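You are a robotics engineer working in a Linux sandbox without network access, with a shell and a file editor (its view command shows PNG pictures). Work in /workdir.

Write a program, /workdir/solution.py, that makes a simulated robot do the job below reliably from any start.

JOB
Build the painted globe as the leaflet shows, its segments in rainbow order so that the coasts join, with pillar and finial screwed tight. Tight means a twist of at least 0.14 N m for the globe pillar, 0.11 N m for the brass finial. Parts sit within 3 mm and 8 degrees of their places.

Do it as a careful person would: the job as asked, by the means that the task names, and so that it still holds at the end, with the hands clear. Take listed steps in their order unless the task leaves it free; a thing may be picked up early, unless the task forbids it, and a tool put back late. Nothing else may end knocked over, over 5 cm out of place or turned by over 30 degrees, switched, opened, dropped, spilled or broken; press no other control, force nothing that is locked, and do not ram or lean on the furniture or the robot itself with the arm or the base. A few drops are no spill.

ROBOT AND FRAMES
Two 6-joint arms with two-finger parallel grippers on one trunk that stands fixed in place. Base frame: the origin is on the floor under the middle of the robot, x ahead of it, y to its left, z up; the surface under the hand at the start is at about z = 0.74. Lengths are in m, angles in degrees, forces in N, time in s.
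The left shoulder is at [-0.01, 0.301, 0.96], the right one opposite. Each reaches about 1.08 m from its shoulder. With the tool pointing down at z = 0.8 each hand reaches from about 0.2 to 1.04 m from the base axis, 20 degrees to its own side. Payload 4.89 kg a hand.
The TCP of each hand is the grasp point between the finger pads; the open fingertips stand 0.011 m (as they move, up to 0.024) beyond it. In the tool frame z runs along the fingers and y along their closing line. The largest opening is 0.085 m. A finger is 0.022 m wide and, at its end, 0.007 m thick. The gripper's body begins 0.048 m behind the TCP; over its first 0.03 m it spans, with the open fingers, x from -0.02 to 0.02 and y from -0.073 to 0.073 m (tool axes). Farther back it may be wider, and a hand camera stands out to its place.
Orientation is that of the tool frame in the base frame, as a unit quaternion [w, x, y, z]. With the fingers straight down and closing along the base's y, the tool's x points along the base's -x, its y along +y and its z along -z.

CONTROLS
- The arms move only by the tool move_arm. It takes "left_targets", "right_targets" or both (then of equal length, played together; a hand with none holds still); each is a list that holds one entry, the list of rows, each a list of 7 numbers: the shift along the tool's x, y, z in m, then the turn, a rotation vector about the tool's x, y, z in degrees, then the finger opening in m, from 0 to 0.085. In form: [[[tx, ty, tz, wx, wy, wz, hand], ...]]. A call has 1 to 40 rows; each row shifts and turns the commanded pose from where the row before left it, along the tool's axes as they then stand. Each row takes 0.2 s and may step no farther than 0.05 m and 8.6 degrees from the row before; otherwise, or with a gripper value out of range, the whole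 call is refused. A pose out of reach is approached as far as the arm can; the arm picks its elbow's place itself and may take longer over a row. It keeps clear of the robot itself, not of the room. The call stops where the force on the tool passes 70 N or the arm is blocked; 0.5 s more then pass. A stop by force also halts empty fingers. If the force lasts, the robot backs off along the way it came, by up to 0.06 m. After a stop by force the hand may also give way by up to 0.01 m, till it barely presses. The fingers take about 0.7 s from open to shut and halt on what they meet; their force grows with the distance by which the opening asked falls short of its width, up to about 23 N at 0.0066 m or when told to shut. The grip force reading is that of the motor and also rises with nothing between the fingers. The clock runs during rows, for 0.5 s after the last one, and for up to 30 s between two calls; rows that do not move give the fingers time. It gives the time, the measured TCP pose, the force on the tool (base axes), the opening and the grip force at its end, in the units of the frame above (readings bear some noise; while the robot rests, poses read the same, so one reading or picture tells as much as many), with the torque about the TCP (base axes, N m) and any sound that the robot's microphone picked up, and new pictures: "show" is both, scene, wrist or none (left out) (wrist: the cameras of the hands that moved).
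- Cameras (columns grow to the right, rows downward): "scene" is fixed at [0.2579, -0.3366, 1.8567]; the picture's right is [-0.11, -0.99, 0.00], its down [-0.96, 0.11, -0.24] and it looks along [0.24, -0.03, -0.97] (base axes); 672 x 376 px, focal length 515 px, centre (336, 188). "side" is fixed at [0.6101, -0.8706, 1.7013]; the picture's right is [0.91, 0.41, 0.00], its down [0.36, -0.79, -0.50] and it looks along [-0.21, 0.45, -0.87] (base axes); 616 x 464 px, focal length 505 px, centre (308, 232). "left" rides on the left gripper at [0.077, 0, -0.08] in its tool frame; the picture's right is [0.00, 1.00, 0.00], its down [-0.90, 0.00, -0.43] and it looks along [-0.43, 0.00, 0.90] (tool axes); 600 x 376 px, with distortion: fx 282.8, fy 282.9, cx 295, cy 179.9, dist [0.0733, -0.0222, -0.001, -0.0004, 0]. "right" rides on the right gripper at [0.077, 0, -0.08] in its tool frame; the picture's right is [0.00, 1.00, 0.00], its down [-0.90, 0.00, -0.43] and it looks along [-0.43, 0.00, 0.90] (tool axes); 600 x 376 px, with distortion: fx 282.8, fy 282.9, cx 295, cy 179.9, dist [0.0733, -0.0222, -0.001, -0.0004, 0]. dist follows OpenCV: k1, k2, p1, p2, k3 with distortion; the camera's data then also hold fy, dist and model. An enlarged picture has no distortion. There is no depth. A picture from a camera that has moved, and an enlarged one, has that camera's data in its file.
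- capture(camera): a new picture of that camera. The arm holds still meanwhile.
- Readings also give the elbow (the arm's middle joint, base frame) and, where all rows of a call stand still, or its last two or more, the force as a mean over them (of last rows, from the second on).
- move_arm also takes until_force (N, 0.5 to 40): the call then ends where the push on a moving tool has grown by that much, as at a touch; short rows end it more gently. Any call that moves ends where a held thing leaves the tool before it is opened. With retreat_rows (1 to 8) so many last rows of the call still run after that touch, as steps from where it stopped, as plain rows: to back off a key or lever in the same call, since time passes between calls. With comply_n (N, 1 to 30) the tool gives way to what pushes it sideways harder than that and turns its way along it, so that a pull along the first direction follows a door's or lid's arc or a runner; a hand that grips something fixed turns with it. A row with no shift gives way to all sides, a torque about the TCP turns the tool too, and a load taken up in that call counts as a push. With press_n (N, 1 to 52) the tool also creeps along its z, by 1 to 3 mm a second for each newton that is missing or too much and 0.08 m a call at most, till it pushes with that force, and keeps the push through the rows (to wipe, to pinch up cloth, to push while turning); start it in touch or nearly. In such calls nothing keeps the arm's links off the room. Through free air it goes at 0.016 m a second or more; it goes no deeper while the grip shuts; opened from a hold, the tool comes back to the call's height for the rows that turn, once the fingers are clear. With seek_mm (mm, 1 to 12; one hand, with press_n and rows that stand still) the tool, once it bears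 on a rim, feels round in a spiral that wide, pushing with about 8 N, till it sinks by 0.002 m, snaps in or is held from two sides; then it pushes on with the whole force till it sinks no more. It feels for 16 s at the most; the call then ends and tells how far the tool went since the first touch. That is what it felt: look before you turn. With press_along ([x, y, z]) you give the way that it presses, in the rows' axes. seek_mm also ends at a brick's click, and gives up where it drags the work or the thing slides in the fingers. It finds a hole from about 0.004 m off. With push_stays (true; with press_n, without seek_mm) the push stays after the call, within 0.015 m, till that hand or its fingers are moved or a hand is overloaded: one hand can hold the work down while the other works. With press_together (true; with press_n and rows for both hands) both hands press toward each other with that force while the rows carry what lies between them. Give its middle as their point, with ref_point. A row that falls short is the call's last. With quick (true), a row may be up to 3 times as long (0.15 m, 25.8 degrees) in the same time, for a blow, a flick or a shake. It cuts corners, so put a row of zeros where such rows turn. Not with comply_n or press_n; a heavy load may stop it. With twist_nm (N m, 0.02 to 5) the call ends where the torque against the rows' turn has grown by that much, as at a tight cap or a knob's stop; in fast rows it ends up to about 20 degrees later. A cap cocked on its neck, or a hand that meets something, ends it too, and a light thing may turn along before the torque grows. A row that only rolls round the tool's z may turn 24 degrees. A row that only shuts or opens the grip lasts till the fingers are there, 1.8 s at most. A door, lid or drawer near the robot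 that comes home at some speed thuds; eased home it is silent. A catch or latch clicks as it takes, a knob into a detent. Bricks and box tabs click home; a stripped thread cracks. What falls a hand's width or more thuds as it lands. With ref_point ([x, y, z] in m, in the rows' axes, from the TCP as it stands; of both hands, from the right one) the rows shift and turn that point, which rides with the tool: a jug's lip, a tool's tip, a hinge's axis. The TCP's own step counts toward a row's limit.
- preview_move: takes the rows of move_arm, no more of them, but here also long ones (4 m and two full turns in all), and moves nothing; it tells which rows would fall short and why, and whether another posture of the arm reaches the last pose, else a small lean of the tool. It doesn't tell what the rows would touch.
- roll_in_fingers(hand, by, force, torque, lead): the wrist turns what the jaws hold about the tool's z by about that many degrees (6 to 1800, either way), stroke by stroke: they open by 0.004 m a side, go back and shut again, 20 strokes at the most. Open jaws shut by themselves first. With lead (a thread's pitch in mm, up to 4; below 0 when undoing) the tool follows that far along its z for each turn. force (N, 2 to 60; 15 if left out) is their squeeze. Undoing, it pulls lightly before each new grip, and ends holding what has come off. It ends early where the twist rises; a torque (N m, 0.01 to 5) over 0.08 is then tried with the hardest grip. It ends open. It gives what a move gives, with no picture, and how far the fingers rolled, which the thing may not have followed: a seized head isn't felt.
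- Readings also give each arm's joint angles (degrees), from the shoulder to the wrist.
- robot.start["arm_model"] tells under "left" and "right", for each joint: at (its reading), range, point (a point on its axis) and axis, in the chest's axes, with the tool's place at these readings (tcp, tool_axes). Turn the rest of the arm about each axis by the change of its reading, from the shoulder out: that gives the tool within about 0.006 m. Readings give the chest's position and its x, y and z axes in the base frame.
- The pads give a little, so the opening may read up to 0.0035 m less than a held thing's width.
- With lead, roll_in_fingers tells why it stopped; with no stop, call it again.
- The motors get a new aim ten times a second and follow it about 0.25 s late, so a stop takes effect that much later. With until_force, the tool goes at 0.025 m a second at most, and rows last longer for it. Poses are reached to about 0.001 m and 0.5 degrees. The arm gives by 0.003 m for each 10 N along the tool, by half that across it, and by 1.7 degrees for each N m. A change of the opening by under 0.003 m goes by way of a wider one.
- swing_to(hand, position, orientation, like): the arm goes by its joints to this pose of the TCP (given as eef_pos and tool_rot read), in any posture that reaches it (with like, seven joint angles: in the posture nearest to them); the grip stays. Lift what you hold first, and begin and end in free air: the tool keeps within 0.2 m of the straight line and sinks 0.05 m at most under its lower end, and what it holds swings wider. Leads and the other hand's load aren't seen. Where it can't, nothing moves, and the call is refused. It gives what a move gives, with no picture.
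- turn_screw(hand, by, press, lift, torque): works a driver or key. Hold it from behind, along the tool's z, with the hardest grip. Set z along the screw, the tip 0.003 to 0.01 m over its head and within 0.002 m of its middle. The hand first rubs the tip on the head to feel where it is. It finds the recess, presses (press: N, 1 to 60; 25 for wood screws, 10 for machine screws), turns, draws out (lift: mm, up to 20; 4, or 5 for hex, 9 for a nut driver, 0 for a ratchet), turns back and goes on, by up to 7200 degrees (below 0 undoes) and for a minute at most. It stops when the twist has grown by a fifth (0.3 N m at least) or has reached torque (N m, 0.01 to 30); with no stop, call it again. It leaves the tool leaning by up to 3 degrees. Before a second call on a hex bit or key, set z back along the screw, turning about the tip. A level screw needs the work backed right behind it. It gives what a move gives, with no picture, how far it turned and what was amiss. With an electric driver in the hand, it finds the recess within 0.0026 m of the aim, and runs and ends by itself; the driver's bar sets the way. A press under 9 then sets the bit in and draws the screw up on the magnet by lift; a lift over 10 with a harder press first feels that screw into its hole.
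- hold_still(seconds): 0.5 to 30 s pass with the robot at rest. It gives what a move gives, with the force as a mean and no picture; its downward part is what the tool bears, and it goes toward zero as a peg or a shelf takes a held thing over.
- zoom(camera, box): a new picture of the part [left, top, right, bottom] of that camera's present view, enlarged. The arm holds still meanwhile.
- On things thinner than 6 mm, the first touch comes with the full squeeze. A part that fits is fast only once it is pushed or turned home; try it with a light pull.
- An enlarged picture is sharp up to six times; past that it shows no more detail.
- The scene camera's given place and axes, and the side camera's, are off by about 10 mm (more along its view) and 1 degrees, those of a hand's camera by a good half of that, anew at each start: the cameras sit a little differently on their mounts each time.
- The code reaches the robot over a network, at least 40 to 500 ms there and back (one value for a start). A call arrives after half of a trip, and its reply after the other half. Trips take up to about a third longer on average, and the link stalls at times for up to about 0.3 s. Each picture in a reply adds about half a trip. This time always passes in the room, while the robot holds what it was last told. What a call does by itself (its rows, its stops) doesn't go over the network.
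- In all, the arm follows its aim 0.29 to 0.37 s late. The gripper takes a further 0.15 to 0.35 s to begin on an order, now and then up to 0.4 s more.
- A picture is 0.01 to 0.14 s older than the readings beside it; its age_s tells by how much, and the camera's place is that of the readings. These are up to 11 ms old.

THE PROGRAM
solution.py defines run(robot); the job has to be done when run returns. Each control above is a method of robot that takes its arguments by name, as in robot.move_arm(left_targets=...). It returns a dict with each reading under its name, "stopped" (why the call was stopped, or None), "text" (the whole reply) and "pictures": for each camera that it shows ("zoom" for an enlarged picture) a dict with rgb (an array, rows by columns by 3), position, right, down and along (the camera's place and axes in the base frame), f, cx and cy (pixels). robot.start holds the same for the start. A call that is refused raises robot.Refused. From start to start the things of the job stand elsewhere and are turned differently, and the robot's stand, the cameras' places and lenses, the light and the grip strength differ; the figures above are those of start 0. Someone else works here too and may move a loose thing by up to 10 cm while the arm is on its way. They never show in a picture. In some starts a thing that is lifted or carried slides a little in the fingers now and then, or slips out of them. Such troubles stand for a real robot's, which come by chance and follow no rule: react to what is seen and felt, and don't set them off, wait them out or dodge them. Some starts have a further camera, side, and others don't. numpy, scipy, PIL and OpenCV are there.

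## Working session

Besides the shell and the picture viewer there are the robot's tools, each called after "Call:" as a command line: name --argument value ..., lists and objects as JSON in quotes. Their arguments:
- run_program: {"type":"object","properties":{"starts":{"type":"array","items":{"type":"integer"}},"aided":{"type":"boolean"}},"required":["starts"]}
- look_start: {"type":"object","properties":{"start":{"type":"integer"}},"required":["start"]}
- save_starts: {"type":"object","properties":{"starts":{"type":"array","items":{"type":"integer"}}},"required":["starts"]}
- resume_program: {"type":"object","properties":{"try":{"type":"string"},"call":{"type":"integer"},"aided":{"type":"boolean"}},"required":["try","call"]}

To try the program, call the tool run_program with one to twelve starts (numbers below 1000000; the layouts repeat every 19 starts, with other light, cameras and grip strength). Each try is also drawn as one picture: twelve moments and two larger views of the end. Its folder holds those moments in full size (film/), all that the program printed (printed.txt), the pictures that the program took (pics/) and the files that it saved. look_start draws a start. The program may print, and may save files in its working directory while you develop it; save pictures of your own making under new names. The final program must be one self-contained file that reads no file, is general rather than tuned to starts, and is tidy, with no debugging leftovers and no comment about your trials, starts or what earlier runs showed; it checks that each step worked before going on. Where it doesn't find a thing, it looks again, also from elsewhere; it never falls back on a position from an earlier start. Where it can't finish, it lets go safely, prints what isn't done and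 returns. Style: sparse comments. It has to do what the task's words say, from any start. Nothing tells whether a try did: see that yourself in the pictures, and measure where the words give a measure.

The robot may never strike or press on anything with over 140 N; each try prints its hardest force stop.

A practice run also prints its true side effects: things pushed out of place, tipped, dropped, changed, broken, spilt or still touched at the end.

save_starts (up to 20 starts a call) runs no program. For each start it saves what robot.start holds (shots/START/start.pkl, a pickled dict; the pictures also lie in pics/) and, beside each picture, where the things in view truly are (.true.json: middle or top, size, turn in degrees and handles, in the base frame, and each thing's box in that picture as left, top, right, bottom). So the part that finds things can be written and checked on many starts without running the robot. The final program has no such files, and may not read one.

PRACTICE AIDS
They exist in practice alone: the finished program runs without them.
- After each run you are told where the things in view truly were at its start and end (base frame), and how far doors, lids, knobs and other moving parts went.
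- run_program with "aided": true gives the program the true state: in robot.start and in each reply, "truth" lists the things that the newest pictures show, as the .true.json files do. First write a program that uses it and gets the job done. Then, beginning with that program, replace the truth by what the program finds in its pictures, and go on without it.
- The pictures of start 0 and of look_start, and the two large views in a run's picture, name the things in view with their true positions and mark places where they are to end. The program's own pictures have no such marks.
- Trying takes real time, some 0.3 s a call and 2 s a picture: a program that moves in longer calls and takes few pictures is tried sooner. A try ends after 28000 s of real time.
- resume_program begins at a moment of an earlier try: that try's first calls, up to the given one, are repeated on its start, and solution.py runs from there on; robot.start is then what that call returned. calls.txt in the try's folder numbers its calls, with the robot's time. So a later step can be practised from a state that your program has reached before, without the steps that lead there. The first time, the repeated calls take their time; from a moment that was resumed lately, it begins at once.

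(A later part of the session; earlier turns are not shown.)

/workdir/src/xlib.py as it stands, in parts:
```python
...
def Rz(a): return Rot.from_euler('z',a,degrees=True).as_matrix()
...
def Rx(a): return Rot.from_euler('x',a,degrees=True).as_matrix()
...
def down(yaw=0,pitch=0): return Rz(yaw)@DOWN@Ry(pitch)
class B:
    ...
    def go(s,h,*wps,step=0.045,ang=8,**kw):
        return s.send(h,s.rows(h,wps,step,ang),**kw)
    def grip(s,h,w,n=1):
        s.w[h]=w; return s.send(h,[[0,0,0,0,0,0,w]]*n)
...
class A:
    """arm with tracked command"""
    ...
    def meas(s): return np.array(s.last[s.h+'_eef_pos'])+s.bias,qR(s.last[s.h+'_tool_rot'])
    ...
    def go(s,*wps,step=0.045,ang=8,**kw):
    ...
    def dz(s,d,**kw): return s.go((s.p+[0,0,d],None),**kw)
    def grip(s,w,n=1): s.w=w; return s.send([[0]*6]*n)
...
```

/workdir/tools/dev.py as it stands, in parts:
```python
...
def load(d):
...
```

```bash
cd /workdir && cat src/xlib.py src/x1.py src/x_survey.py
```

```text
import numpy as np, cv2, pickle, time
from scipy.spatial.transform import Rotation as Rot
def qR(q): return Rot.from_quat([q[1],q[2],q[3],q[0]]).as_matrix()
def Rz(a): return Rot.from_euler('z',a,degrees=True).as_matrix()
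def Ry(a): return Rot.from_euler('y',a,degrees=True).as_matrix()
def Rx(a): return Rot.from_euler('x',a,degrees=True).as_matrix()
DOWN=np.diag([-1.,1,-1])
def down(yaw=0,pitch=0): return Rz(yaw)@DOWN@Ry(pitch)
class B:
    def __init__(s,robot):
        s.r=robot; s.last=robot.start; s.w={h:0.085 for h in('left','right')}
    def pose(s,h): return np.array(s.last[h+'_eef_pos']),qR(s.last[h+'_tool_rot'])
    def rows(s,h,wps,step=0.045,ang=8):
        p,R=s.pose(h); out=[]
        for q,Q in wps:
            q=p if q is None else np.array(q,float); Q=R if Q is None else Q
            rv=Rot.from_matrix(R.T@Q).as_rotvec(degrees=True)
            n=int(max(1,np.ceil(np.linalg.norm(q-p)/step),np.ceil(np.linalg.norm(rv)/ang)))
            d=(q-p)/n; dR=Rot.from_rotvec(rv/n,degrees=True).as_matrix()
            for i in range(n):
                out.append([*map(float,R.T@d),*map(float,rv/n),s.w[h]]); R=R@dR
            p=q
        return out
    def send(s,h,rows,**kw):
        for i in range(0,len(rows),40):
            s.last=s.r.move_arm(**{h+'_targets':[rows[i:i+40]]},**kw)
            if s.last['stopped']: print('STOP',s.last['stopped']); break
        return s.last
    def go(s,h,*wps,step=0.045,ang=8,**kw):
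        return s.send(h,s.rows(h,wps,step,ang),**kw)
    def grip(s,h,w,n=1):
        s.w[h]=w; return s.send(h,[[0,0,0,0,0,0,w]]*n)
    def zoom_at(s,cam,pic,P,half):
        u,v=proj(pic,P)
        return s.r.zoom(camera=cam,box=[int(u-half),int(v-half),int(u+half),int(v+half)])
    def st(s,h,tag=''):
        L=s.last
        print(tag,'t',L['clock'],'p',L[h+'_eef_pos'],'F',L[h+'_contact_force'],'T',L[h+'_wrist_torque'],'w',L[h+'_gripper_width'],'gf',L[h+'_finger_force'],L['stopped'],{k:v for k,v in L.items() if not k.startswith(('left','right','chest')) and k not in('text','pictures','clock','stopped','truth','arm_model')})
def proj(pic,P):
    d=np.array(P)-pic['position']
    x,y=d@pic['right']/(d@pic['along']),d@pic['down']/(d@pic['along'])
    if 'dist' in pic:
        k=pic['dist']; r2=x*x+y*y; f=1+k[0]*r2+k[1]*r2*r2
        x,y=x*f,y*f
    return pic['cx']+pic['f']*x,pic['cy']+pic['f']*y
C0=np.array([[0,1,0],[-.9029,0,-.43],[-.43,0,.9029]]).T
class A:
    """arm with tracked command"""
    def __init__(s,robot,h):
        s.r=robot; s.h=h; s.last=robot.start
        pic=robot.capture(camera=h)['pictures'][h]
        R=np.c_[pic['right'],pic['down'],pic['along']]@C0.T
        s.bias=pic['position']-R@[.077,0,-.08]-s.last[h+'_eef_pos']
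        s.p,s.R=s.meas(); s.w=s.last[h+'_gripper_width'] if s.last[h+'_finger_force']<10 else 0
        s.w=min(s.w,0.085); s.level()
    def level(s):
        if s.R[2,2]<-0.9998: s.R=down(np.degrees(np.arctan2(-s.R[1,0],-s.R[0,0])))
    def meas(s): return np.array(s.last[s.h+'_eef_pos'])+s.bias,qR(s.last[s.h+'_tool_rot'])
    def sync(s): s.p,s.R=s.meas(); s.level()
    def send(s,rows,**kw):
        for i in range(0,len(rows),40):
            s.last=s.r.move_arm(**{s.h+'_targets':[[[*map(float,r[:6]),s.w] for r in rows[i:i+40]]]},**kw)
            for r in rows[i:i+40]:
                s.p=s.p+s.R@r[:3]; s.R=s.R@Rot.from_rotvec(r[3:6],degrees=True).as_matrix()
            if s.last['stopped'] or 'press_n' in kw:
                p=s.p; s.sync()
                if np.linalg.norm(p[:2]-s.p[:2])<0.0015 and 'seek_mm' not in kw: s.p[:2]=p[:2]
                if s.last['stopped']: break
        return s.last
    def go(s,*wps,step=0.045,ang=8,**kw):
        p,R=s.p,s.R; out=[]
        for q,Q in wps:
            q=p if q is None else np.array(q,float); Q=R if Q is None else Q
            rv=Rot.from_matrix(R.T@Q).as_rotvec(degrees=True)
            n=int(max(1,np.ceil(np.linalg.norm(q-p)/step),np.ceil(np.linalg.norm(rv)/ang)))
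            d=(q-p)/n; dR=Rot.from_rotvec(rv/n,degrees=True).as_matrix()
            for i in range(n):
                out.append([*(R.T@d),*(rv/n)]); R=R@dR
            p=q
        return s.send(out,**kw)
    def dz(s,d,**kw): return s.go((s.p+[0,0,d],None),**kw)
    def grip(s,w,n=1): s.w=w; return s.send([[0]*6]*n)
    def yaw(s): return np.degrees(np.arctan2(-s.R[1,0],-s.R[0,0]))
    def st(s,tag=''):
        L=s.last; h=s.h; p,R=s.meas()
        print(tag,'t',L['clock'],'p',(p*1000).round(1),'j7',L[h+'_joint angles'][6],'F',L[h+'_contact_force'],'T',L[h+'_wrist_torque'],'w',L[h+'_gripper_width'],'gf',L[h+'_finger_force'],' | '.join(l for l in L['text'].split('\n') if not l.startswith(('left_','right_','chest','clock','right joints','left joints')) or 'mean' in l and h in l))
    def truth(s,*names):
        T={t['name']:t for t in s.r.capture(camera=s.h)['truth']}
        for n in names:
            for k,t in T.items():
                if n in k: print('   truth',k,t['centre'],t['yaw'],t['tilt'],t['foot_top_z'])
        return T
def wrap(a): return (a+180)%360-180
def run(robot):
    T={t['name']:t for t in robot.start['truth']}
    l=A(robot,'left'); a=A(robot,'right')
    l.go(([0.45,0.45,1.1],None))
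    def travel(xy,z,yaw,**kw):
        y0=a.yaw(); p0=a.p; p1=np.r_[xy,z]
        a.go(*[(p0+(p1-p0)*k/3,down(y0+(yaw-y0)*k/3)) for k in(1,2,3)],**kw)
    def zoom(P,half):
        pic=robot.capture(camera='right')['pictures']['right']; u,v=proj(pic,P)
        robot.zoom(camera='right',box=[int(u-half),int(v-half),int(u+half),int(v+half)])
    c=np.array(T['globe pillar']['centre'][:2]); f=np.array(T['weighted globe foot']['centre'][:2])
    a.w=0.04
    travel(c,1.02,0); a.go((np.r_[c,0.905],None),step=0.02); a.grip(0)
    a.dz(0.05,step=0.02); travel(f,0.955,160,step=0.02); a.dz(-0.01); zoom(np.r_[f,0.78],80)
    a.dz(-0.02,step=0.002,until_force=6); a.st('touch'); a.truth('pillar')
    for k in range(7):
        a.send([[0,0,0.00125*20/360,0,0,20]]*16,twist_nm=0.05); a.st('turn')
        stop=a.last['stopped']
        a.grip(0.02); t=a.truth('pillar','foot')
        if stop: break
        a.send([[0,0,0,0,0,-20]]*16); a.grip(0)
    f=np.array(t['globe pillar']['centre'][:2])
    a.grip(0.06); a.dz(0.12); travel(f,a.p[2],90)
    R=down(90,-50)
    g=np.r_[f,0.801]-R[:,2]*0.010
    a.go((g-R[:,2]*0.1+[0,0,0.18],R),(g-R[:,2]*0.07,R)); a.go((g,R),step=0.01,until_force=8)
    a.grip(0,3); a.st('grip'); c=np.r_[f,0]
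    a.go(*[(c+Rz(-k*1.5)@(a.p-c),Rz(-k*1.5)@a.R) for k in range(1,27)],twist_nm=0.2); a.st('tight'); a.truth('pillar','foot')
    a.grip(0.06); a.go((a.p-a.R[:,2]*0.07,None)); a.dz(0.2); a.go((None,down(90)))
    f=np.array(a.truth('pillar','foot')['globe pillar']['centre'][:2])
    c=np.array(T['south cap']['centre'][:2]); a.w=0.04
    travel(c,1.05,0); a.go((np.r_[c,0.845],None),step=0.02); a.grip(0)
    a.dz(0.25,step=0.03); travel(f,1.095,0,step=0.03); a.dz(-0.02); zoom(np.r_[f,0.96],130)
    a.dz(-0.175,step=0.005,until_force=6); a.st('south'); a.truth('south','pillar'); a.grip(0.04); a.dz(0.12)
    t=a.truth('south','pillar')['south cap']; f=np.array(t['centre'][:2]); y0=t['yaw']
    for k,n in enumerate('red orange yellow green teal blue purple pink'.split()):
        s=T[n+' globe segment']; c=np.array(s['centre'])+Rz(s['yaw'])@[-0.012,0,0]
        side=-90
        if abs(wrap(s['yaw']+side))>145 or abs(wrap(y0+45*k+side))>165: side=90
        a.w=0.03
        travel(c[:2],1.06,wrap(s['yaw']+side)); a.go((c+[0,0,0.035+0.024+0.03],None)); a.dz(-0.026,step=0.005); a.grip(0); a.st(n)
        a.dz(0.02,step=0.005); a.go((np.r_[c[:2],1.055],None),step=0.03)
        e=Rz(y0+45*k)[:2,0]
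        travel(c[:2],1.1,wrap(y0+45*k+side),step=0.03); travel(f+e*0.031,1.1,wrap(y0+45*k+side),step=0.03)
        zt=0.828+0.085+0.028
        a.go((np.r_[f+e*0.031,zt+0.11],None),step=0.02); zoom(np.r_[f,0.92],110)
        a.go((np.r_[f+e*0.031,zt+0.014],None),step=0.005,until_force=5); a.st('low')
        a.go((np.r_[f+e*0.028,zt+0.014],None)); zoom(np.r_[f+e*0.02,0.88],130); a.truth(n,'south')
        a.dz(-0.018,step=0.002,until_force=6); a.st('in'); a.truth(n)
        a.grip(0.016); a.st('open'); a.dz(0.07,step=0.015); t=a.truth(n,'south')['south cap']; y0=t['yaw']; f=np.array(t['centre'][:2])
        a.go((np.r_[a.p[:2],1.06],None))
    c=np.array(T['north cap']['centre'][:2]); a.w=0.04
    travel(c,1.05,0); a.go((np.r_[c,0.795],None),step=0.02); a.grip(0)
    a.dz(0.25,step=0.03); travel(f,1.045,0,step=0.03); a.dz(-0.02); zoom(np.r_[f,0.96],150)
    a.dz(-0.065,step=0.005,until_force=6); a.st('north'); a.truth('north','pillar'); a.grip(0.04); a.dz(0.08)
    a.truth('north')
    c=np.array(T['brass finial']['centre'][:2]); a.w=0.04
    travel(c,1.05,90); a.go((np.r_[c,0.768],None),step=0.02,until_force=6); a.st('finial'); a.grip(0)
CAMERA = Pose([0.077, 0, -0.08], rot_y(-25.47) @ rot_z(90))
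def vpose(target,yaw,tilt,dist):
    R=tool_down(yaw,15-tilt); ray=rot_z(yaw)@rot_y(-tilt)@-UP
    return np.array(target)-ray*dist-R@CAMERA.p,R
def run(robot):
    l=A(robot,'left'); a=A(robot,'right')
    l.go((np.r_[l.p[:2],1.12],None),([0.4,0.45,1.15],None))
    a.go((np.r_[a.p[:2],1.1],None))
    log=[]; T={}; y0=[0]
    def rec(tag,r):
        log.append((tag,{k:v for k,v in a.last.items() if k.startswith('right')},r['pictures']['zoom']))
        for t in r['truth']: T[t['name'],tuple(np.round(t['centre'],1)) if t['name'] in('leaflet','drying board','black spacer') else 0]=t
    for t in robot.start['truth']: T[t['name'],tuple(np.round(t['centre'],1)) if t['name'] in('leaflet','drying board','black spacer') else 0]=t
    def goto(p,R,yaw):
        a.go(((a.p+p)/2,down((y0[0]+yaw)/2)),(p,R),(p,R)); y0[0]=yaw
    for x,y,yaw,tilt in [(.55,-.62,0,10),(.6,-.3,0,15),(.58,.02,0,15),(.72,.05,45,15),(.48,.05,90,15),(.55,-.15,170,15),(.55,-.45,150,15),(.6,-.4,80,30),(.72,-.62,-30,15),(.52,-.58,-90,20),(.58,-.2,-90,25)]:
        p,R=vpose([x,y,.74],yaw,tilt,0.42/np.cos(np.radians(tilt))); goto(p,R,yaw)
        rec('survey',robot.zoom(camera='right',box=[0,0,600,376]))
    names=[k[0] for k,t in T.items() if 'segment' in k[0] and t['tilt']>3]
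    rng=np.random.default_rng(int(a.bias[0]*1e7)%1000)
    names+=list(rng.permutation([k[0] for k,t in T.items() if 'segment' in k[0] and t['tilt']<=3])[:2])+list(rng.permutation(['south cap','north cap','globe pillar','brass finial','weighted globe foot'])[:2])
    for i,n in enumerate(names):
        c=np.array(T[n,0]['centre'])
        for yaw,tilt in [(-70,30),(10,15),(80,30)][::1 if i%2==0 else -1]:
            p,R=vpose(c,yaw,tilt,(1.12-c[2])/np.cos(np.radians(tilt))); goto(p,R,yaw)
            q=(Pose(*a.meas())@CAMERA).local(c); u,v=295+283*q[0]/q[2],180+283*q[1]/q[2]; h=max(32,283*(0.03 if 'finial' in n else 0.075)/q[2])
            rec(n,robot.zoom(camera='right',box=[int(u-h),int(v-h),int(u+h),int(v+h)]))
    pickle.dump((log,list(T.values())),open('log.pkl','wb'))
```

```bash
cd /workdir && ls runs/010_start19 runs/010_start19/pics runs/010_start19/film shots/0 shots/0/pics; cat tools/mont.py tools/tab.py tools/tab2.py; python -c "
import json;print(json.dumps(json.load(open('shots/0/pics/000_scene.true.json')))[:5000])"
```

```text
runs/010_start19:
cal.pkl
calls.txt
film
film.png
log.pkl
pics
printed.txt
solution.py

runs/010_start19/film:
00_0s.png
01_6s.png
02_16s.png
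03_23s.png
04_38s.png
05_44s.png
06_57s.png
07_65s.png
08_80s.png
09_88s.png
10_101s.png
11_105s.png

runs/010_start19/pics:
000_left.json
000_left.png
000_right.json
000_right.png
000_scene.json
000_scene.png
000_side.json
000_side.png
001_left.json
001_left.png
002_right.json
002_right.png
007_zoom.json
007_zoom.png
010_zoom.json
010_zoom.png
012_zoom.json
012_zoom.png
015_zoom.json
015_zoom.png
017_zoom.json
017_zoom.png
020_zoom.json
020_zoom.png
022_zoom.json
022_zoom.png
025_zoom.json
025_zoom.png
027_zoom.json
027_zoom.png
030_zoom.json
030_zoom.png
032_zoom.json
032_zoom.png
035_zoom.json
035_zoom.png
037_zoom.json
037_zoom.png
040_zoom.json
040_zoom.png
042_zoom.json
042_zoom.png
045_zoom.json
045_zoom.png
047_zoom.json
047_zoom.png
050_zoom.json
050_zoom.png
052_zoom.json
052_zoom.png
055_zoom.json
055_zoom.png
057_zoom.json
057_zoom.png
060_zoom.json
060_zoom.png
062_zoom.json
062_zoom.png
065_zoom.json
065_zoom.png
067_zoom.json
067_zoom.png
070_zoom.json
070_zoom.png
072_zoom.json
072_zoom.png
075_zoom.json
075_zoom.png
077_zoom.json
077_zoom.png

shots/0:
pics
start.pkl

shots/0/pics:
000_left.json
000_left.png
000_left.true.json
000_right.json
000_right.png
000_right.true.json
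000_scene.json
000_scene.png
000_scene.true.json
000_side.json
000_side.png
000_side.true.json
import sys,cv2,numpy as np,glob,os
out=sys.argv[1]; cols=int(sys.argv[2]); sc=float(sys.argv[3]); fs=sys.argv[4:]
ims=[cv2.imread(f) for f in fs]
H=max(i.shape[0] for i in ims); W=max(i.shape[1] for i in ims)
o=[]
for f,i in zip(fs,ims):
    c=np.zeros((H,W,3),np.uint8); c[:i.shape[0],:i.shape[1]]=i
    c=cv2.resize(c,None,fx=sc,fy=sc,interpolation=cv2.INTER_AREA if sc<1 else cv2.INTER_CUBIC)
    cv2.putText(c,os.path.basename(f)[:-4],(3,12),0,0.4,(0,255,0),1); o.append(c)
while len(o)%cols: o.append(o[0]*0)
cv2.imwrite(out,np.vstack([np.hstack(o[i:i+cols]) for i in range(0,len(o),cols)]))
import json,glob,pickle
for s in range(19):
    T={}
    for f in glob.glob(f'shots/{s}/pics/*.true.json'):
        for t in json.load(open(f))['things']:
            T[(t['name'],tuple(t['centre']))]=t
    st=pickle.load(open(f'shots/{s}/start.pkl','rb'))
    print('== start',s,st['left_eef_pos'],st['right_eef_pos'],st['chest position'],{c:list(map(float,p['position'].round(2))) for c,p in st['pictures'].items() if c in('scene','side')})
    for k,t in sorted(T.items()):
        print('  ',t['name'][:22].ljust(22),t['centre'],t['yaw'],t['tilt'],t['foot_top_z'],t['size'] if 'segment' not in t['name'] or s==0 or 'red' in t['name'] else '',{a:b for a,b in t.items() if a not in('name','centre','yaw','tilt','foot_top_z','size','box')} or '')
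import json,glob,pickle
for s in range(19):
    T={}
    for f in glob.glob(f'shots/{s}/pics/*.true.json'):
        for t in json.load(open(f))['things']:
            T[(t['name'],tuple(t['centre']))]=t
    st=pickle.load(open(f'shots/{s}/start.pkl','rb'))
    o=[]
    n=0
    for k,t in sorted(T.items()):
        c=t['centre']
        if 'segment' in t['name']:
            n+=1
            if t['tilt']: o.append(f"{t['name'].split()[0]}({c[0]},{c[1]},{c[2]}) y{t['yaw']:.0f} t{t['tilt']}")
        elif any(w in t['name'] for w in('foot','pillar')) or t['tilt']:
            o.append(f"{t['name'].split()[-1]}({c[0]},{c[1]})"+(f" TILT {t['tilt']}" if t['tilt'] else ''))
    print(s,n,'side' in st['pictures'],'; '.join(o))
{"time_s": 0.0, "things": [{"name": "weighted globe foot", "centre": [0.543, -0.27, 0.757], "size": [0.12, 0.12, 0.034], "yaw": 86.0, "tilt": 0, "foot_top_z": [0.74, 0.774], "box": [258, 162, 313, 215]}, {"name": "south cap", "centre": [0.389, -0.166, 0.793], "size": [0.107, 0.107, 0.106], "yaw": 9.0, "tilt": 0, "foot_top_z": [0.74, 0.846], "box": [218, 237, 268, 288]}, {"name": "red globe segment", "centre": [0.802, -0.016, 0.77], "size": [0.06, 0.053, 0.1], "yaw": 96.0, "tilt": 92, "foot_top_z": [0.735, 0.804], "box": [149, 68, 177, 113]}, {"name": "orange globe segment", "centre": [0.685, -0.66, 0.79], "size": [0.06, 0.053, 0.1], "yaw": 39.0, "tilt": 0, "foot_top_z": [0.74, 0.84], "box": [434, 84, 466, 119]}, {"name": "yellow globe segment", "centre": [0.375, -0.305, 0.79], "size": [0.06, 0.053, 0.1], "yaw": 90.0, "tilt": 0, "foot_top_z": [0.74, 0.84], "box": [294, 247, 324, 274]}, {"name": "green globe segment", "centre": [0.66, 0.062, 0.755], "size": [0.06, 0.053, 0.1], "yaw": -146.0, "tilt": 90, "foot_top_z": [0.719, 0.791], "box": [111, 143, 153, 173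]}, {"name": "teal globe segment", "centre": [0.43, -0.652, 0.79], "size": [0.06, 0.053, 0.1], "yaw": 77.0, "tilt": 0, "foot_top_z": [0.74, 0.84], "box": [453, 198, 488, 225]}, {"name": "blue globe segment", "centre": [0.419, -0.059, 0.799], "size": [0.06, 0.053, 0.1], "yaw": 177.0, "tilt": 0, "foot_top_z": [0.749, 0.849], "box": [171, 235, 203, 268]}, {"name": "purple globe segment", "centre": [0.335, 0.033, 0.79], "size": [0.06, 0.053, 0.1], "yaw": -58.0, "tilt": 0, "foot_top_z": [0.74, 0.84], "box": [124, 282, 165, 312]}, {"name": "pink globe segment", "centre": [0.536, -0.666, 0.79], "size": [0.06, 0.053, 0.1], "yaw": -74.0, "tilt": 0, "foot_top_z": [0.74, 0.84], "box": [448, 147, 482, 177]}, {"name": "north cap", "centre": [0.403, -0.436, 0.761], "size": [0.115, 0.115, 0.043], "yaw": -87.0, "tilt": 0, "foot_top_z": [0.74, 0.783]}, {"name": "globe pillar", "centre": [0.473, 0.039, 0.84], "size": [0.042, 0.042, 0.2], "yaw": -34.0, "tilt": 0, "foot_top_z": [0.74, 0.94], "box": [108, 218, 158, 247]}, {"name": "brass finial", "centre": [0.573, -0.143, 0.754], "size": [0.024, 0.024, 0.028], "yaw": -143.0, "tilt": 0, "foot_top_z": [0.74, 0.768], "box": [221, 176, 233, 188]}, {"name": "drying board", "centre": [0.497, -0.05, 0.749], "size": [0.075, 0.32, 0.018], "yaw": -90.0, "tilt": 0, "foot_top_z": [0.74, 0.758], "box": [167, 150, 210, 297]}, {"name": "drying board", "centre": [0.497, -0.55, 0.749], "size": [0.075, 0.32, 0.018], "yaw": -90.0, "tilt": 0, "foot_top_z": [0.74, 0.758], "box": [386, 123, 439, 241]}, {"name": "green tree wheel", "centre": [0.512, 0.15, 0.748], "size": [0.052, 0.052, 0.016], "yaw": -163.0, "tilt": 0, "foot_top_z": [0.74, 0.756], "box": [82, 213, 108, 237]}]}
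```

View /workdir/start0/pics/000_side.png

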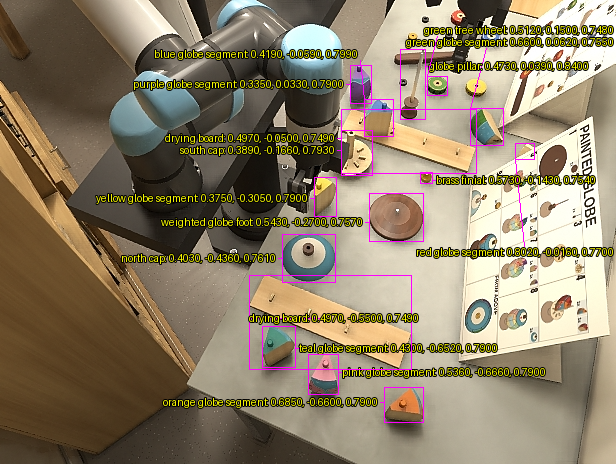

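```bash
cd /workdir && python tools/mont.py v/a.png 3 0.8 $(ls runs/010_start29/pics/*zoom.png | head -11) && python tools/tab2.py && python -c "
import pickle
s=pickle.load(open('shots/0/start.pkl','rb'));print(s['arm_model']['right']);print(s['arm_model']['left']);print([k for k in s])
for i in range(19):
    s=pickle.load(open(f'shots/{i}/start.pkl','rb'));print(s['chest position'],s['chest axes'][0],s['right_eef_pos'],s['left_eef_pos'],s['right_joint angles'])"
```

```text
0 8 True pillar(0.473,0.039); green(0.66,0.062,0.755) y-146 t90; red(0.802,-0.016,0.77) y96 t92; foot(0.543,-0.27)
1 8 True pillar(0.519,-0.392); purple(0.684,0.056,0.77) y156 t92; foot(0.499,-0.237)
2 8 True pillar(0.51,-0.394); foot(0.497,-0.25)
3 8 True pillar(0.559,0.074); foot(0.589,-0.358); yellow(0.456,-0.657,0.771) y-73 t83
4 8 True pillar(0.391,-0.219); red(0.5,0.116,0.77) y-128 t92; foot(0.497,-0.25)
5 8 True pillar(0.383,-0.33); purple(0.636,0.039,0.77) y-179 t92; red(0.41,0.009,0.771) y55 t83; teal(0.603,-0.532,0.771) y61 t83; foot(0.497,-0.35)
6 8 True blue(0.462,0.088,0.771) y-133 t83; pillar(0.411,-0.267); foot(0.533,-0.295)
7 8 True pillar(0.603,0.103); purple(0.554,-0.133,0.755) y33 t90; foot(0.559,-0.247)
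8 8 True pillar(0.604,-0.279); orange(0.588,-0.486,0.77) y-67 t92; foot(0.497,-0.35); yellow(0.659,-0.397,0.771) y144 t83
9 8 True pillar(0.63,-0.117); purple(0.53,-0.096,0.77) y-23 t80; red(0.572,0.114,0.755) y159 t90; foot(0.578,-0.286)
10 8 True blue(0.337,0.15,0.77) y-152 t92; pillar(0.575,-0.134); green(0.598,-0.09,0.779) y159 t57; purple(0.651,0.087,0.755) y-9 t90; foot(0.497,-0.25)
11 8 True pillar(0.442,-0.131); foot(0.454,-0.264)
12 8 True pillar(0.547,-0.195); green(0.557,0.008,0.755) y7 t90; foot(0.547,-0.35)
13 8 True pillar(0.574,-0.466); foot(0.606,-0.261)
14 8 True pillar(0.567,-0.183); foot(0.547,-0.3)
15 8 True pillar(0.539,-0.438); foot(0.516,-0.314)
16 8 True pillar(0.701,-0.321); green(0.552,-0.136,0.776) y-116 t66; foot(0.588,-0.432); yellow(0.432,-0.643,0.771) y-111 t83
17 8 True pillar(0.609,-0.33); orange(0.636,-0.563,0.77) y144 t92; foot(0.497,-0.4)
18 8 True pillar(0.433,-0.244); foot(0.556,-0.196)
{'at': [-23.76, -20.88, 0.0, 127.43, 106.55, 90.0, -23.76], 'range': [[-170.0, 170.0], [-95.0, 112.0], [0.0, 0.0], [2.0, 164.0], [-66.0, 273.0], [-170.0, 170.0], [-175.0, 175.0]], 'point': [[0.06, -0.42, 0.0], [0.1156, -0.2937, 0.0], [0.1156, -0.2937, 0.0], [-0.0758, -0.3526, 0.3971], [0.2681, -0.5039, 0.2854], [0.3192, -0.3877, 0.2854], [0.4108, -0.428, 0.1854]], 'axis': [[0.0, 0.0, 1.0], [0.4028, 0.9153, 0.0], [0.0, 0.0, 0.0], [0.4028, 0.9153, 0.0], [-0.4028, -0.9153, 0.0], [-0.9153, 0.4028, 0.0], [0.0, 0.0, -1.0]], 'slides': [False, False, False, False, False, False, False], 'tcp': [0.4108, -0.428, 0.0434], 'tool_axes': [[-1.0, 0.0, 0.0], [0.0, 1.0, 0.0], [0.0, 0.0, -1.0]]}
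{'at': [30.49, 24.53, 0.0, 78.24, 102.77, 90.0, 30.49], 'range': [[-170.0, 170.0], [-95.0, 112.0], [0.0, 0.0], [2.0, 164.0], [-66.0, 273.0], [-170.0, 170.0], [-175.0, 175.0]], 'point': [[0.06, 0.42, 0.0], [-0.01, 0.3011, 0.0], [-0.01, 0.3011, 0.0], [0.2085, 0.3244, 0.3866], [0.5379, 0.1305, 0.3], [0.4735, 0.021, 0.3], [0.5597, -0.0297, 0.2]], 'axis': [[0.0, 0.0, -1.0], [0.5074, 0.8617, 0.0], [0.0, 0.0, 0.0], [0.5074, 0.8617, 0.0], [-0.5074, -0.8617, 0.0], [0.8617, -0.5074, 0.0], [0.0, 0.0001, 1.0]], 'slides': [False, False, False, False, False, False, False], 'tcp': [0.5597, -0.0297, 0.058], 'tool_axes': [[-1.0, 0.0, 0.0], [0.0, 1.0, -0.0001], [0.0, -0.0001, -1.0]]}
['stopped', 'text', 'clock', 'left_eef_pos', 'left_tool_rot', 'left_contact_force', 'left_wrist_torque', 'left_gripper_width', 'left_finger_force', 'left_joint angles', 'left_elbow', 'right_eef_pos', 'right_tool_rot', 'right_contact_force', 'right_wrist_torque', 'right_gripper_width', 'right_finger_force', 'right_joint angles', 'right_elbow', 'chest position', 'chest axes', 'pictures', 'arm_model']
[0.0, 0.0003, 0.9598] [1.0, 0.0, 0.0] [0.4108, -0.428, 1.0033] [0.5597, -0.0297, 1.0179] [-23.8, -20.9, 0.0, 127.4, 106.6, 90.0, -23.8]
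[0.0002, 0.0002, 0.96] [1.0, 0.0, 0.0] [0.4696, -0.6407, 1.0626] [0.5604, -0.0164, 1.0193] [-45.1, -5.2, 0.0, 106.8, 101.7, 90.0, -45.1]
[0.0, -0.0001, 0.96] [1.0, 0.0, 0.0] [0.3703, -0.5622, 1.0146] [0.3832, -0.0614, 1.0833] [-47.7, -23.1, 0.0, 127.0, 104.0, 90.1, -47.8]
[-0.0, 0.0001, 0.96] [1.0, 0.0, 0.0] [0.4183, -0.5176, 0.9907] [0.5588, -0.0396, 0.9934] [-36.4, -16.7, 0.0, 126.7, 110.1, 90.0, -36.4]
[0.0001, 0.0002, 0.9598] [1.0, 0.0, 0.0] [0.4115, -0.4438, 1.0661] [0.56, -0.0289, 1.0775] [-26.2, -22.7, 0.0, 119.1, 96.4, 90.0, -26.2]
[-0.0, -0.0001, 0.96] [1.0, -0.0004, 0.0] [0.4595, -0.5544, 1.0535] [0.5537, -0.0856, 0.9875] [-37.1, -11.4, 0.0, 113.4, 102.1, 90.0, -37.1]
[0.0001, -0.0001, 0.9601] [1.0, 0.0, 0.0] [0.3375, -0.4905, 0.9847] [0.5603, -0.0151, 1.0613] [-42.2, -32.5, 0.0, 136.0, 103.5, 90.0, -42.2]
[0.0, 0.0001, 0.96] [1.0, 0.0, 0.0] [0.498, -0.5224, 1.0506] [0.4717, -0.0498, 1.0] [-30.5, -7.1, 0.0, 110.2, 103.1, 90.0, -30.5]
[0.0, -0.0, 0.96] [1.0, 0.0, 0.0] [0.4366, -0.5398, 1.0506] [0.4707, -0.0574, 0.9861] [-37.5, -15.4, 0.0, 116.7, 101.3, 90.0, -37.5]
[0.0001, 0.0001, 0.9601] [1.0, 0.0, 0.0] [0.4947, -0.5913, 1.007] [0.4715, -0.0511, 0.9921] [-38.2, -2.7, 0.0, 112.9, 110.2, 90.0, -38.2]
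[0.0001, 0.0001, 0.9601] [1.0, 0.0, 0.0] [0.4998, -0.5287, 1.0517] [0.4666, -0.0838, 0.9848] [-31.1, -6.6, 0.0, 109.6, 103.0, 90.0, -31.1]
[-0.0, -0.0002, 0.9597] [1.0, -0.0004, 0.0] [0.5344, -0.5881, 1.0622] [0.5544, -0.0808, 0.9873] [-34.9, 0.2, 0.0, 101.7, 102.0, 90.0, -34.9]
[-0.0001, 0.0001, 0.96] [1.0, 0.0, 0.0] [0.3874, -0.4787, 1.0433] [0.4707, -0.0588, 0.9973] [-33.9, -25.5, 0.0, 124.0, 98.5, 90.0, -33.9]
[0.0, -0.0002, 0.9602] [1.0, 0.0, 0.0] [0.3728, -0.5175, 1.0267] [0.3847, -0.051, 1.0889] [-41.4, -26.0, 0.0, 126.7, 100.8, 90.0, -41.4]
[-0.0, 0.0001, 0.9599] [1.0, 0.0, 0.0] [0.3798, -0.491, 0.9823] [0.4686, -0.0735, 1.0872] [-36.7, -24.0, 0.0, 132.4, 108.4, 90.0, -36.7]
[-0.0001, 0.0, 0.9601] [1.0, 0.0, 0.0] [0.4658, -0.5014, 1.0151] [0.5605, -0.008, 1.0505] [-30.2, -11.1, 0.0, 118.9, 107.8, 90.0, -30.2]
[-0.0001, 0.0001, 0.96] [1.0, 0.0, 0.0] [0.4655, -0.6375, 1.0832] [0.472, -0.0475, 0.9831] [-45.1, -6.5, 0.0, 104.8, 98.5, 90.0, -45.1]
[0.0001, -0.0001, 0.9599] [1.0, 0.0, 0.0] [0.4141, -0.4376, 0.9877] [0.4712, -0.0552, 1.0009] [-25.1, -19.4, 0.0, 128.9, 109.5, 90.0, -25.1]
[-0.0, 0.0001, 0.96] [1.0, 0.0, 0.0] [0.4656, -0.6446, 1.0462] [0.4669, -0.0823, 1.0335] [-45.8, -5.0, 0.0, 109.0, 104.1, 90.0, -45.8]
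```

View /workdir/v/a.png

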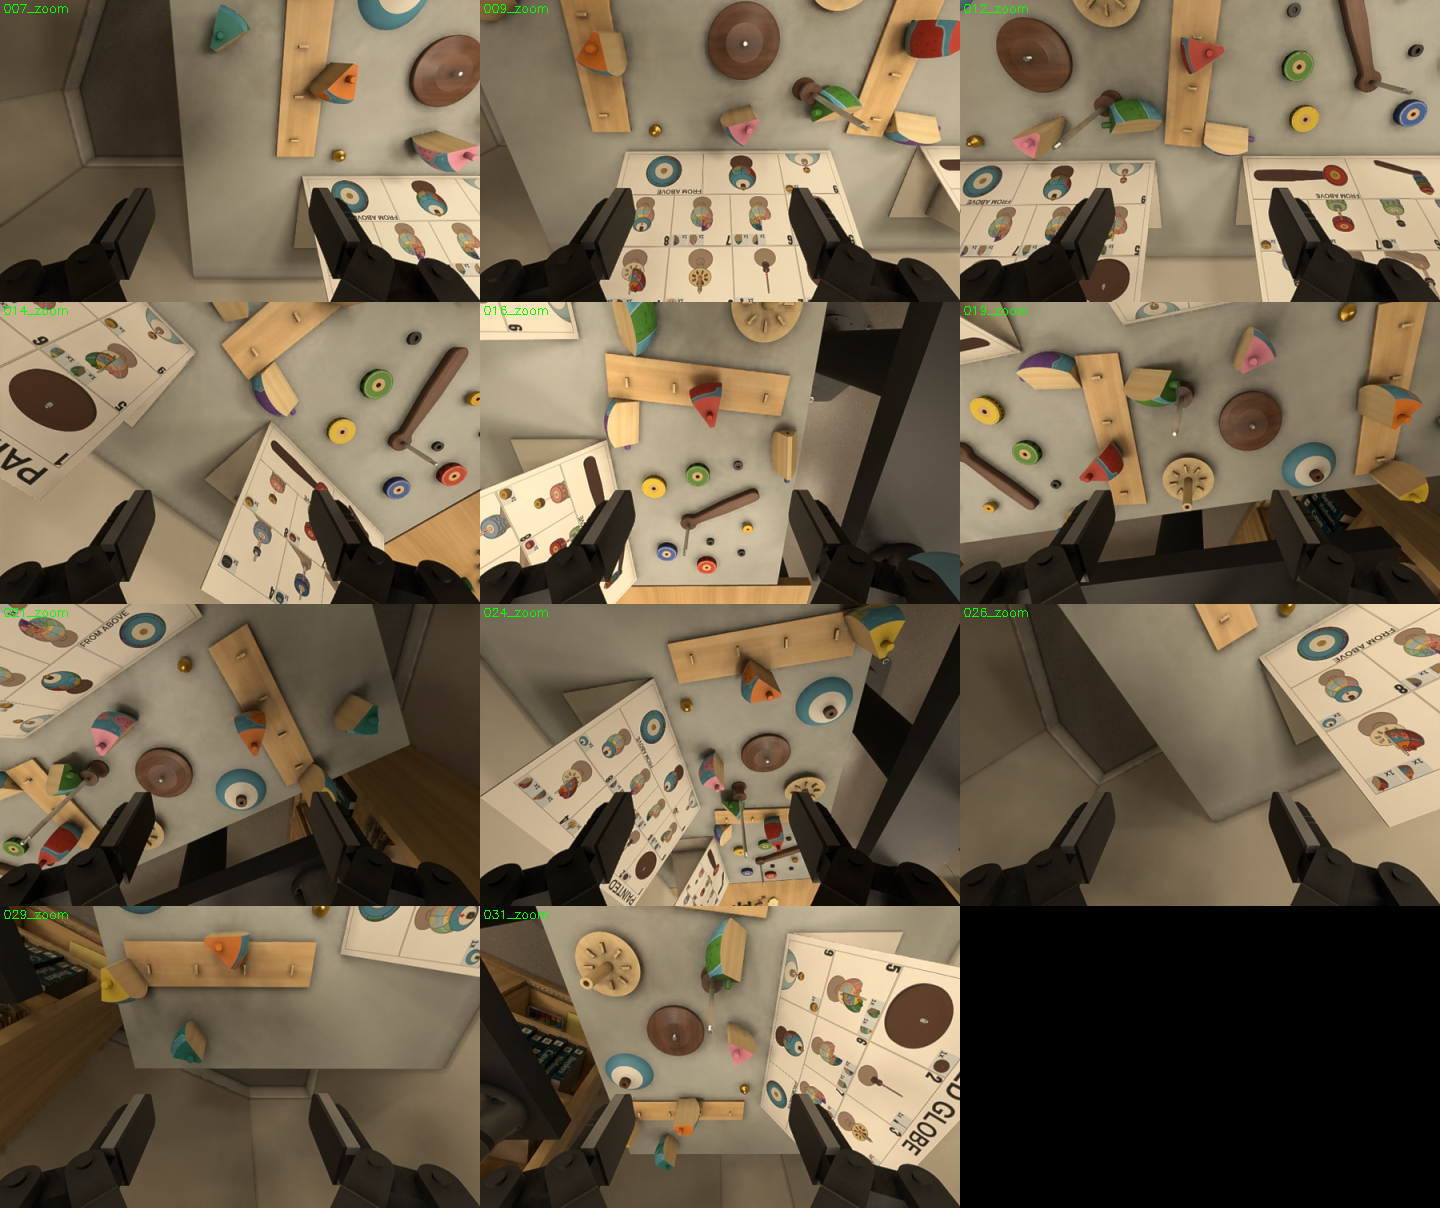

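```bash
cd /workdir && cat > src/x2.py <<'EOF'
def run(robot):
    a=A(robot,'right')
    def e(tag):
        p,R=a.meas(); print(tag,a.last['clock'],((p-a.p)*1000).round(1),Rot.from_matrix(R@a.R.T).as_rotvec(degrees=True).round(2),a.last['right_contact_force'])
    for rows in ([[0,0,-0.1,0,0,0,0.085]],[[0,0,-0.1,0,0,0,0.085],[-0.9,0,0,0,0,0,0.085]],[[0.3,0,0,0,0,0,0.085]],[[0,0,0,0,0,170,0.085],[0,0,0,0,0,100,0.085]]):
        r=robot.preview_move(right_targets=[rows]); print({k:v for k,v in r.items() if k not in('truth',)})
    a.go(([0.5,-0.4,1.1],down(40))); e('long')
    for k in range(2): a.grip(a.w); e('still')
    for k in range(5): a.dz(-0.004,step=0.001); e('down4')
    for k in range(4): a.go((a.p+[0.0005,0,0],None)); e('x+.5')
    for k in range(4): a.go((a.p+[0,0.0005,0],None)); e('y+.5')
    for k in range(3): a.go((a.p+[0,-0.0005,0],None)); e('y-.5')
    a.go(([0.6,-0.35,1.06],down(-70))); e('long')
    a.go((a.p+[0.03,0.02,0],None),step=0.004); e('side')
    for k in range(3): a.dz(-0.006,step=0.002); e('down6')
    for k in range(3): a.dz(0.006,step=0.002); e('up6')
    for k in range(3): a.go((None,Rx(0.3)@a.R)); e('rx.3')
    for k in range(3): a.go((None,Rz(0.3)@a.R)); e('rz.3')
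    a.grip(a.w,3); print(a.last['text']); print([k for k in a.last])
    r=robot.hold_still(seconds=0.5); print([k for k in r])
EOF
cat src/xlib.py src/x2.py > solution.py
```

```text
(no output)
```

Call:
run_program --starts '[2]' --aided true

```text
start 2: the program ran to its end; ended at 46 s after 40 calls; force stops 0; side effects: none; picture: runs/011_start2/film.png
truly, at the start (base frame, m): weighted globe foot middle [0.497, -0.25, 0.757], turned -90.0 degrees; south cap middle [0.406, -0.116, 0.793], turned -93.0 degrees; red globe segment middle [0.557, 0.108, 0.79], turned -17.0 degrees; orange globe segment middle [0.558, -0.526, 0.799], turned -96.0 degrees; yellow globe segment middle [0.491, -0.649, 0.79], turned 56.0 degrees; green globe segment middle [0.421, 0.113, 0.79], turned -120.0 degrees; teal globe segment middle [0.603, -0.212, 0.79], turned -1.0 degrees; blue globe segment middle [0.558, -0.122, 0.79], turned -71.0 degrees; purple globe segment middle [0.793, -0.02, 0.79], turned 101.0 degrees; pink globe segment middle [0.647, -0.581, 0.79], turned 60.0 degrees; north cap middle [0.407, -0.381, 0.761], turned -90.0 degrees; globe pillar middle [0.51, -0.394, 0.84], turned -25.0 degrees; brass finial middle [0.404, -0.27, 0.754], turned -6.0 degrees; drying board middle [0.497, -0.5, 0.749], turned -90.0 degrees; drying board middle [0.497, 0.0, 0.749], turned -90.0 degrees; black spacer middle [0.427, 0.18, 0.744], turned -180.0 degrees
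truly, at the end (base frame, m): weighted globe foot middle [0.497, -0.25, 0.757], turned -90.0 degrees; south cap middle [0.406, -0.116, 0.793], turned -93.0 degrees; red globe segment middle [0.557, 0.108, 0.79], turned -17.0 degrees; orange globe segment middle [0.558, -0.526, 0.799], turned -96.0 degrees; yellow globe segment middle [0.491, -0.649, 0.79], turned 56.0 degrees; green globe segment middle [0.421, 0.113, 0.79], turned -120.0 degrees; teal globe segment middle [0.603, -0.212, 0.79], turned -1.0 degrees; blue globe segment middle [0.558, -0.122, 0.79], turned -71.0 degrees; purple globe segment middle [0.793, -0.02, 0.79], turned 101.0 degrees; pink globe segment middle [0.647, -0.581, 0.79], turned 60.0 degrees; north cap middle [0.407, -0.381, 0.761], turned -90.0 degrees; globe pillar middle [0.51, -0.394, 0.84], turned -25.0 degrees; brass finial middle [0.404, -0.27, 0.754], turned -6.0 degrees; leaflet middle [0.772, -0.291, 0.873], turned -89.0 degrees; drying board middle [0.497, 0.0, 0.749], turned -90.0 degrees; drying board middle [0.497, -0.5, 0.749], turned -90.0 degrees
own6 32.2 [-0.4  0.7  0.3] [ 0.04  0.25 -0.05] [-0.3, 0.8, 0.4]
down6 33.8 [-1.   0.3  0.2] [ 0.04  0.25 -0.05] [0.4, -0.7, 0.2]
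up6 35.3 [-0.4  0.9 -0. ] [ 0.04  0.25 -0.05] [0.3, -0.4, 0.7]
up6 36.8 [-1.   0.3 -0.3] [ 0.04  0.25 -0.05] [0.2, -0.4, -0.5]
up6 38.3 [-0.  -0.1 -0.5] [ 0.04  0.25 -0.05] [0.0, 0.1, 0.6]
rx.3 39.3 [-0.  -0.2 -0.4] [-0.26  0.25 -0.05] [0.8, -0.2, 0.9]
rx.3 40.2 [-0.4  0.6 -0.4] [-0.32 -0.2  -0.05] [0.0, 0.4, -0.5]
rx.3 41.1 [-0.4  0.5 -0.4] [-0.17  0.05 -0.05] [0.3, -0.2, 0.0]
rz.3 42.0 [-0.4  0.5 -0.4] [-0.17  0.05 -0.35] [-0.5, -1.8, 0.0]
rz.3 43.0 [-0.4  0.5 -0.4] [-0.17  0.04 -0.08] [0.5, 0.0, 0.4]
rz.3 43.9 [-0.4  0.5 -0.4] [-0.17  0.04  0.13] [-0.2, -0.2, 0.6]
clock: 45.2
left_eef_pos: [0.3832, -0.0614, 1.0833]
left_tool_rot: [-0.001, 0.0, 1.0, 0.001]
left_contact_force: [0.3, -0.2, -0.3]
left_mean force: [0.05, 0.11, -0.05]
left_wrist_torque: [0.03, 0.02, 0.01]
left_gripper_width: 0.085
left_finger_force: 0.1
left_joint angles: [42.8, 10.3, 0.0, 87.4, 97.6, 90.0, 42.8]
left_elbow: [0.1121, 0.3629, 1.3771]
right_eef_pos: [0.6309, -0.3297, 1.06]
right_tool_rot: [-0.004, 0.566, 0.824, 0.005]
right_contact_force: [0.2, 0.5, -0.2]
right_mean force: [0.02, -0.04, -0.32]
right_wrist_torque: [0.02, 0.0, 0.0]
right_gripper_width: 0.0851
right_finger_force: 0.1
right_joint angles: [-4.7, 10.5, 0.0, 90.6, 101.0, 89.3, 64.3]
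right_elbow: [0.1386, -0.4208, 1.3783]
right joints allow a turn about the tool's z of: [110.0, -240.0]
chest position: [0.0, -0.0001, 0.96]
chest axes: [[1.0, 0.0, 0.0], [0.0, 1.0, 0.0], [0.0, 0.0, 1.0]]
['stopped', 'text', 'clock', 'left_eef_pos', 'left_tool_rot', 'left_contact_force', 'left_mean force', 'left_wrist_torque', 'left_gripper_width', 'left_finger_force', 'left_joint angles', 'left_elbow', 'right_eef_pos', 'right_tool_rot', 'right_contact_force', 'right_mean force', 'right_wrist_torque', 'right_gripper_width', 'right_finger_force', 'right_joint angles', 'right_elbow', "right joints allow a turn about the tool's z of", 'chest position', 'chest axes', 'truth', 'pictures']
['stopped', 'text', 'clock', 'left_eef_pos', 'left_tool_rot', 'left_contact_force', 'left_mean force', 'left_wrist_torque', 'left_gripper_width', 'left_finger_force', 'left_joint angles', 'left_elbow', 'right_eef_pos', 'right_tool_rot', 'right_contact_force', 'right_mean force', 'right_wrist_torque', 'right_gripper_width', 'right_finger_force', 'right_joint angles', 'right_elbow', 'chest position', 'chest axes', 'truth', 'pictures']
```

```bash
cd /workdir && head -28 runs/011_start2/printed.txt | cut -c1-700
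```

```text
{'stopped': None, 'text': 'every row is in reach', 'every row is in reach': '', 'pictures': {}}
{'stopped': None, 'text': 'right hand would fall short: row 2 (row 2: joint 3 at its end (1 is at the shoulder); short by 0.397 m and 0.0 degrees; no clear posture reaches the last pose from here)', 'right hand would fall short': 'row 2 (row 2: joint 3 at its end (1 is at the shoulder); short by 0.397 m and 0.0 degrees; no clear posture reaches the last pose from here)', 'pictures': {}}
{'stopped': None, 'text': 'right hand would fall short: row 1 (row 1: the arm would meet the other arm; short by 0.133 m and 0.0 degrees; no clear posture reaches the last pose from here; it does with the tool turned by [15.0, 0.0, 0.0] degrees about the base axes)', 'right hand would fall short': 'row 1 (row 1: the arm would meet the other arm; short by 0.133 m and 0.0 degrees; no clear posture reaches the last pose from here; it does with the tool turned by [15.0, 0.0, 0.0] degrees about the base axes)', 'pictures': {}}
{'stopped': None, 'text': 'right hand would fall short: row 2 (row 2: joint 6 at its end (1 is at the shoulder); short by 0.001 m and 47.0 degrees; another posture of the arm reaches the last pose)', 'right hand would fall short': 'row 2 (row 2: joint 6 at its end (1 is at the shoulder); short by 0.001 m and 47.0 degrees; another posture of the arm reaches the last pose)', 'pictures': {}}
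long 2.3 [ 0.9  1.5 -0.4] [-0.47 -0.05 -0.12] [0.1, 0.4, 0.9]
still 3.2 [ 0.7  1.2 -0.4] [-0.18 -0.19 -0.23] [-0.6, 0.5, -0.4]
still 4.1 [ 0.7  1.2 -0.4] [-0.18 -0.19 -0.23] [0.2, -0.5, 0.2]
down4 5.9 [-0.   0.4 -0.7] [-0.18 -0.19 -0.23] [-0.6, -0.1, -0.4]
down4 7.6 [-0.2  0.6 -0. ] [-0.18 -0.19 -0.23] [-0.4, 0.0, 0.3]
down4 9.3 [ 0.2 -0.2 -0.3] [-0.18 -0.19 -0.23] [-1.1, 0.6, -0.1]
down4 11.0 [ 0.3 -0.1  0.6] [-0.18 -0.19 -0.23] [0.2, -0.3, 0.9]
down4 12.8 [-0.3 -0.6 -0.5] [-0.18 -0.19 -0.23] [0.0, 0.2, 0.0]
x+.5 13.7 [-0.6 -0.5 -0.5] [-0.18 -0.19 -0.23] [0.4, -0.9, -0.8]
x+.5 14.6 [-0.7  0.1 -0.3] [-0.18 -0.19 -0.23] [-0.1, -0.2, 0.3]
x+.5 15.5 [ 0.5 -0.3 -0.5] [-0.18 -0.19 -0.23] [0.1, 0.0, -0.4]
x+.5 16.5 [-0.  -0.4 -0.5] [-0.18 -0.19 -0.23] [-0.3, -0.4, -0.3]
y+.5 17.4 [-0.   0.7 -0.6] [-0.18 -0.19 -0.23] [0.3, 0.0, -0.5]
y+.5 18.3 [-0.   0.1 -0.6] [-0.18 -0.19 -0.23] [-0.1, 1.2, -0.7]
y+.5 19.2 [-0.4  0.4 -0.5] [-0.18 -0.19 -0.23] [-0.6, -1.4, 0.8]
y+.5 20.2 [-0.4 -0.2 -0.5] [-0.18 -0.19 -0.23] [0.0, 0.7, 0.1]
y-.5 21.1 [-0.4  0.4 -0.5] [-0.18 -0.19 -0.23] [0.2, 0.5, -0.6]
y-.5 22.0 [ 0.2 -0.  -0.5] [-0.18 -0.19 -0.23] [0.3, -0.2, 0.1]
y-.5 22.9 [-0.7  0.1 -0.6] [-0.18 -0.19 -0.23] [-0.8, -0.6, -0.2]
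long 26.5 [-1.1 -1.  -0.1] [-0.06  0.32 -0.05] [0.6, -0.5, -0.3]
side 29.2 [-0.3  0.7 -0.6] [-0.06  0.32 -0.05] [0.8, 0.4, -0.3]
down6 30.7 [-0.  -0.  -0.2] [ 0.04  0.25 -0.05] [1.1, 0.3, 0.5]
down6 32.2 [-0.4  0.7  0.3] [ 0.04  0.25 -0.05] [-0.3, 0.8, 0.4]
down6 33.8 [-1.   0.3  0.2] [ 0.04  0.25 -0.05] [0.4, -0.7, 0.2]
```

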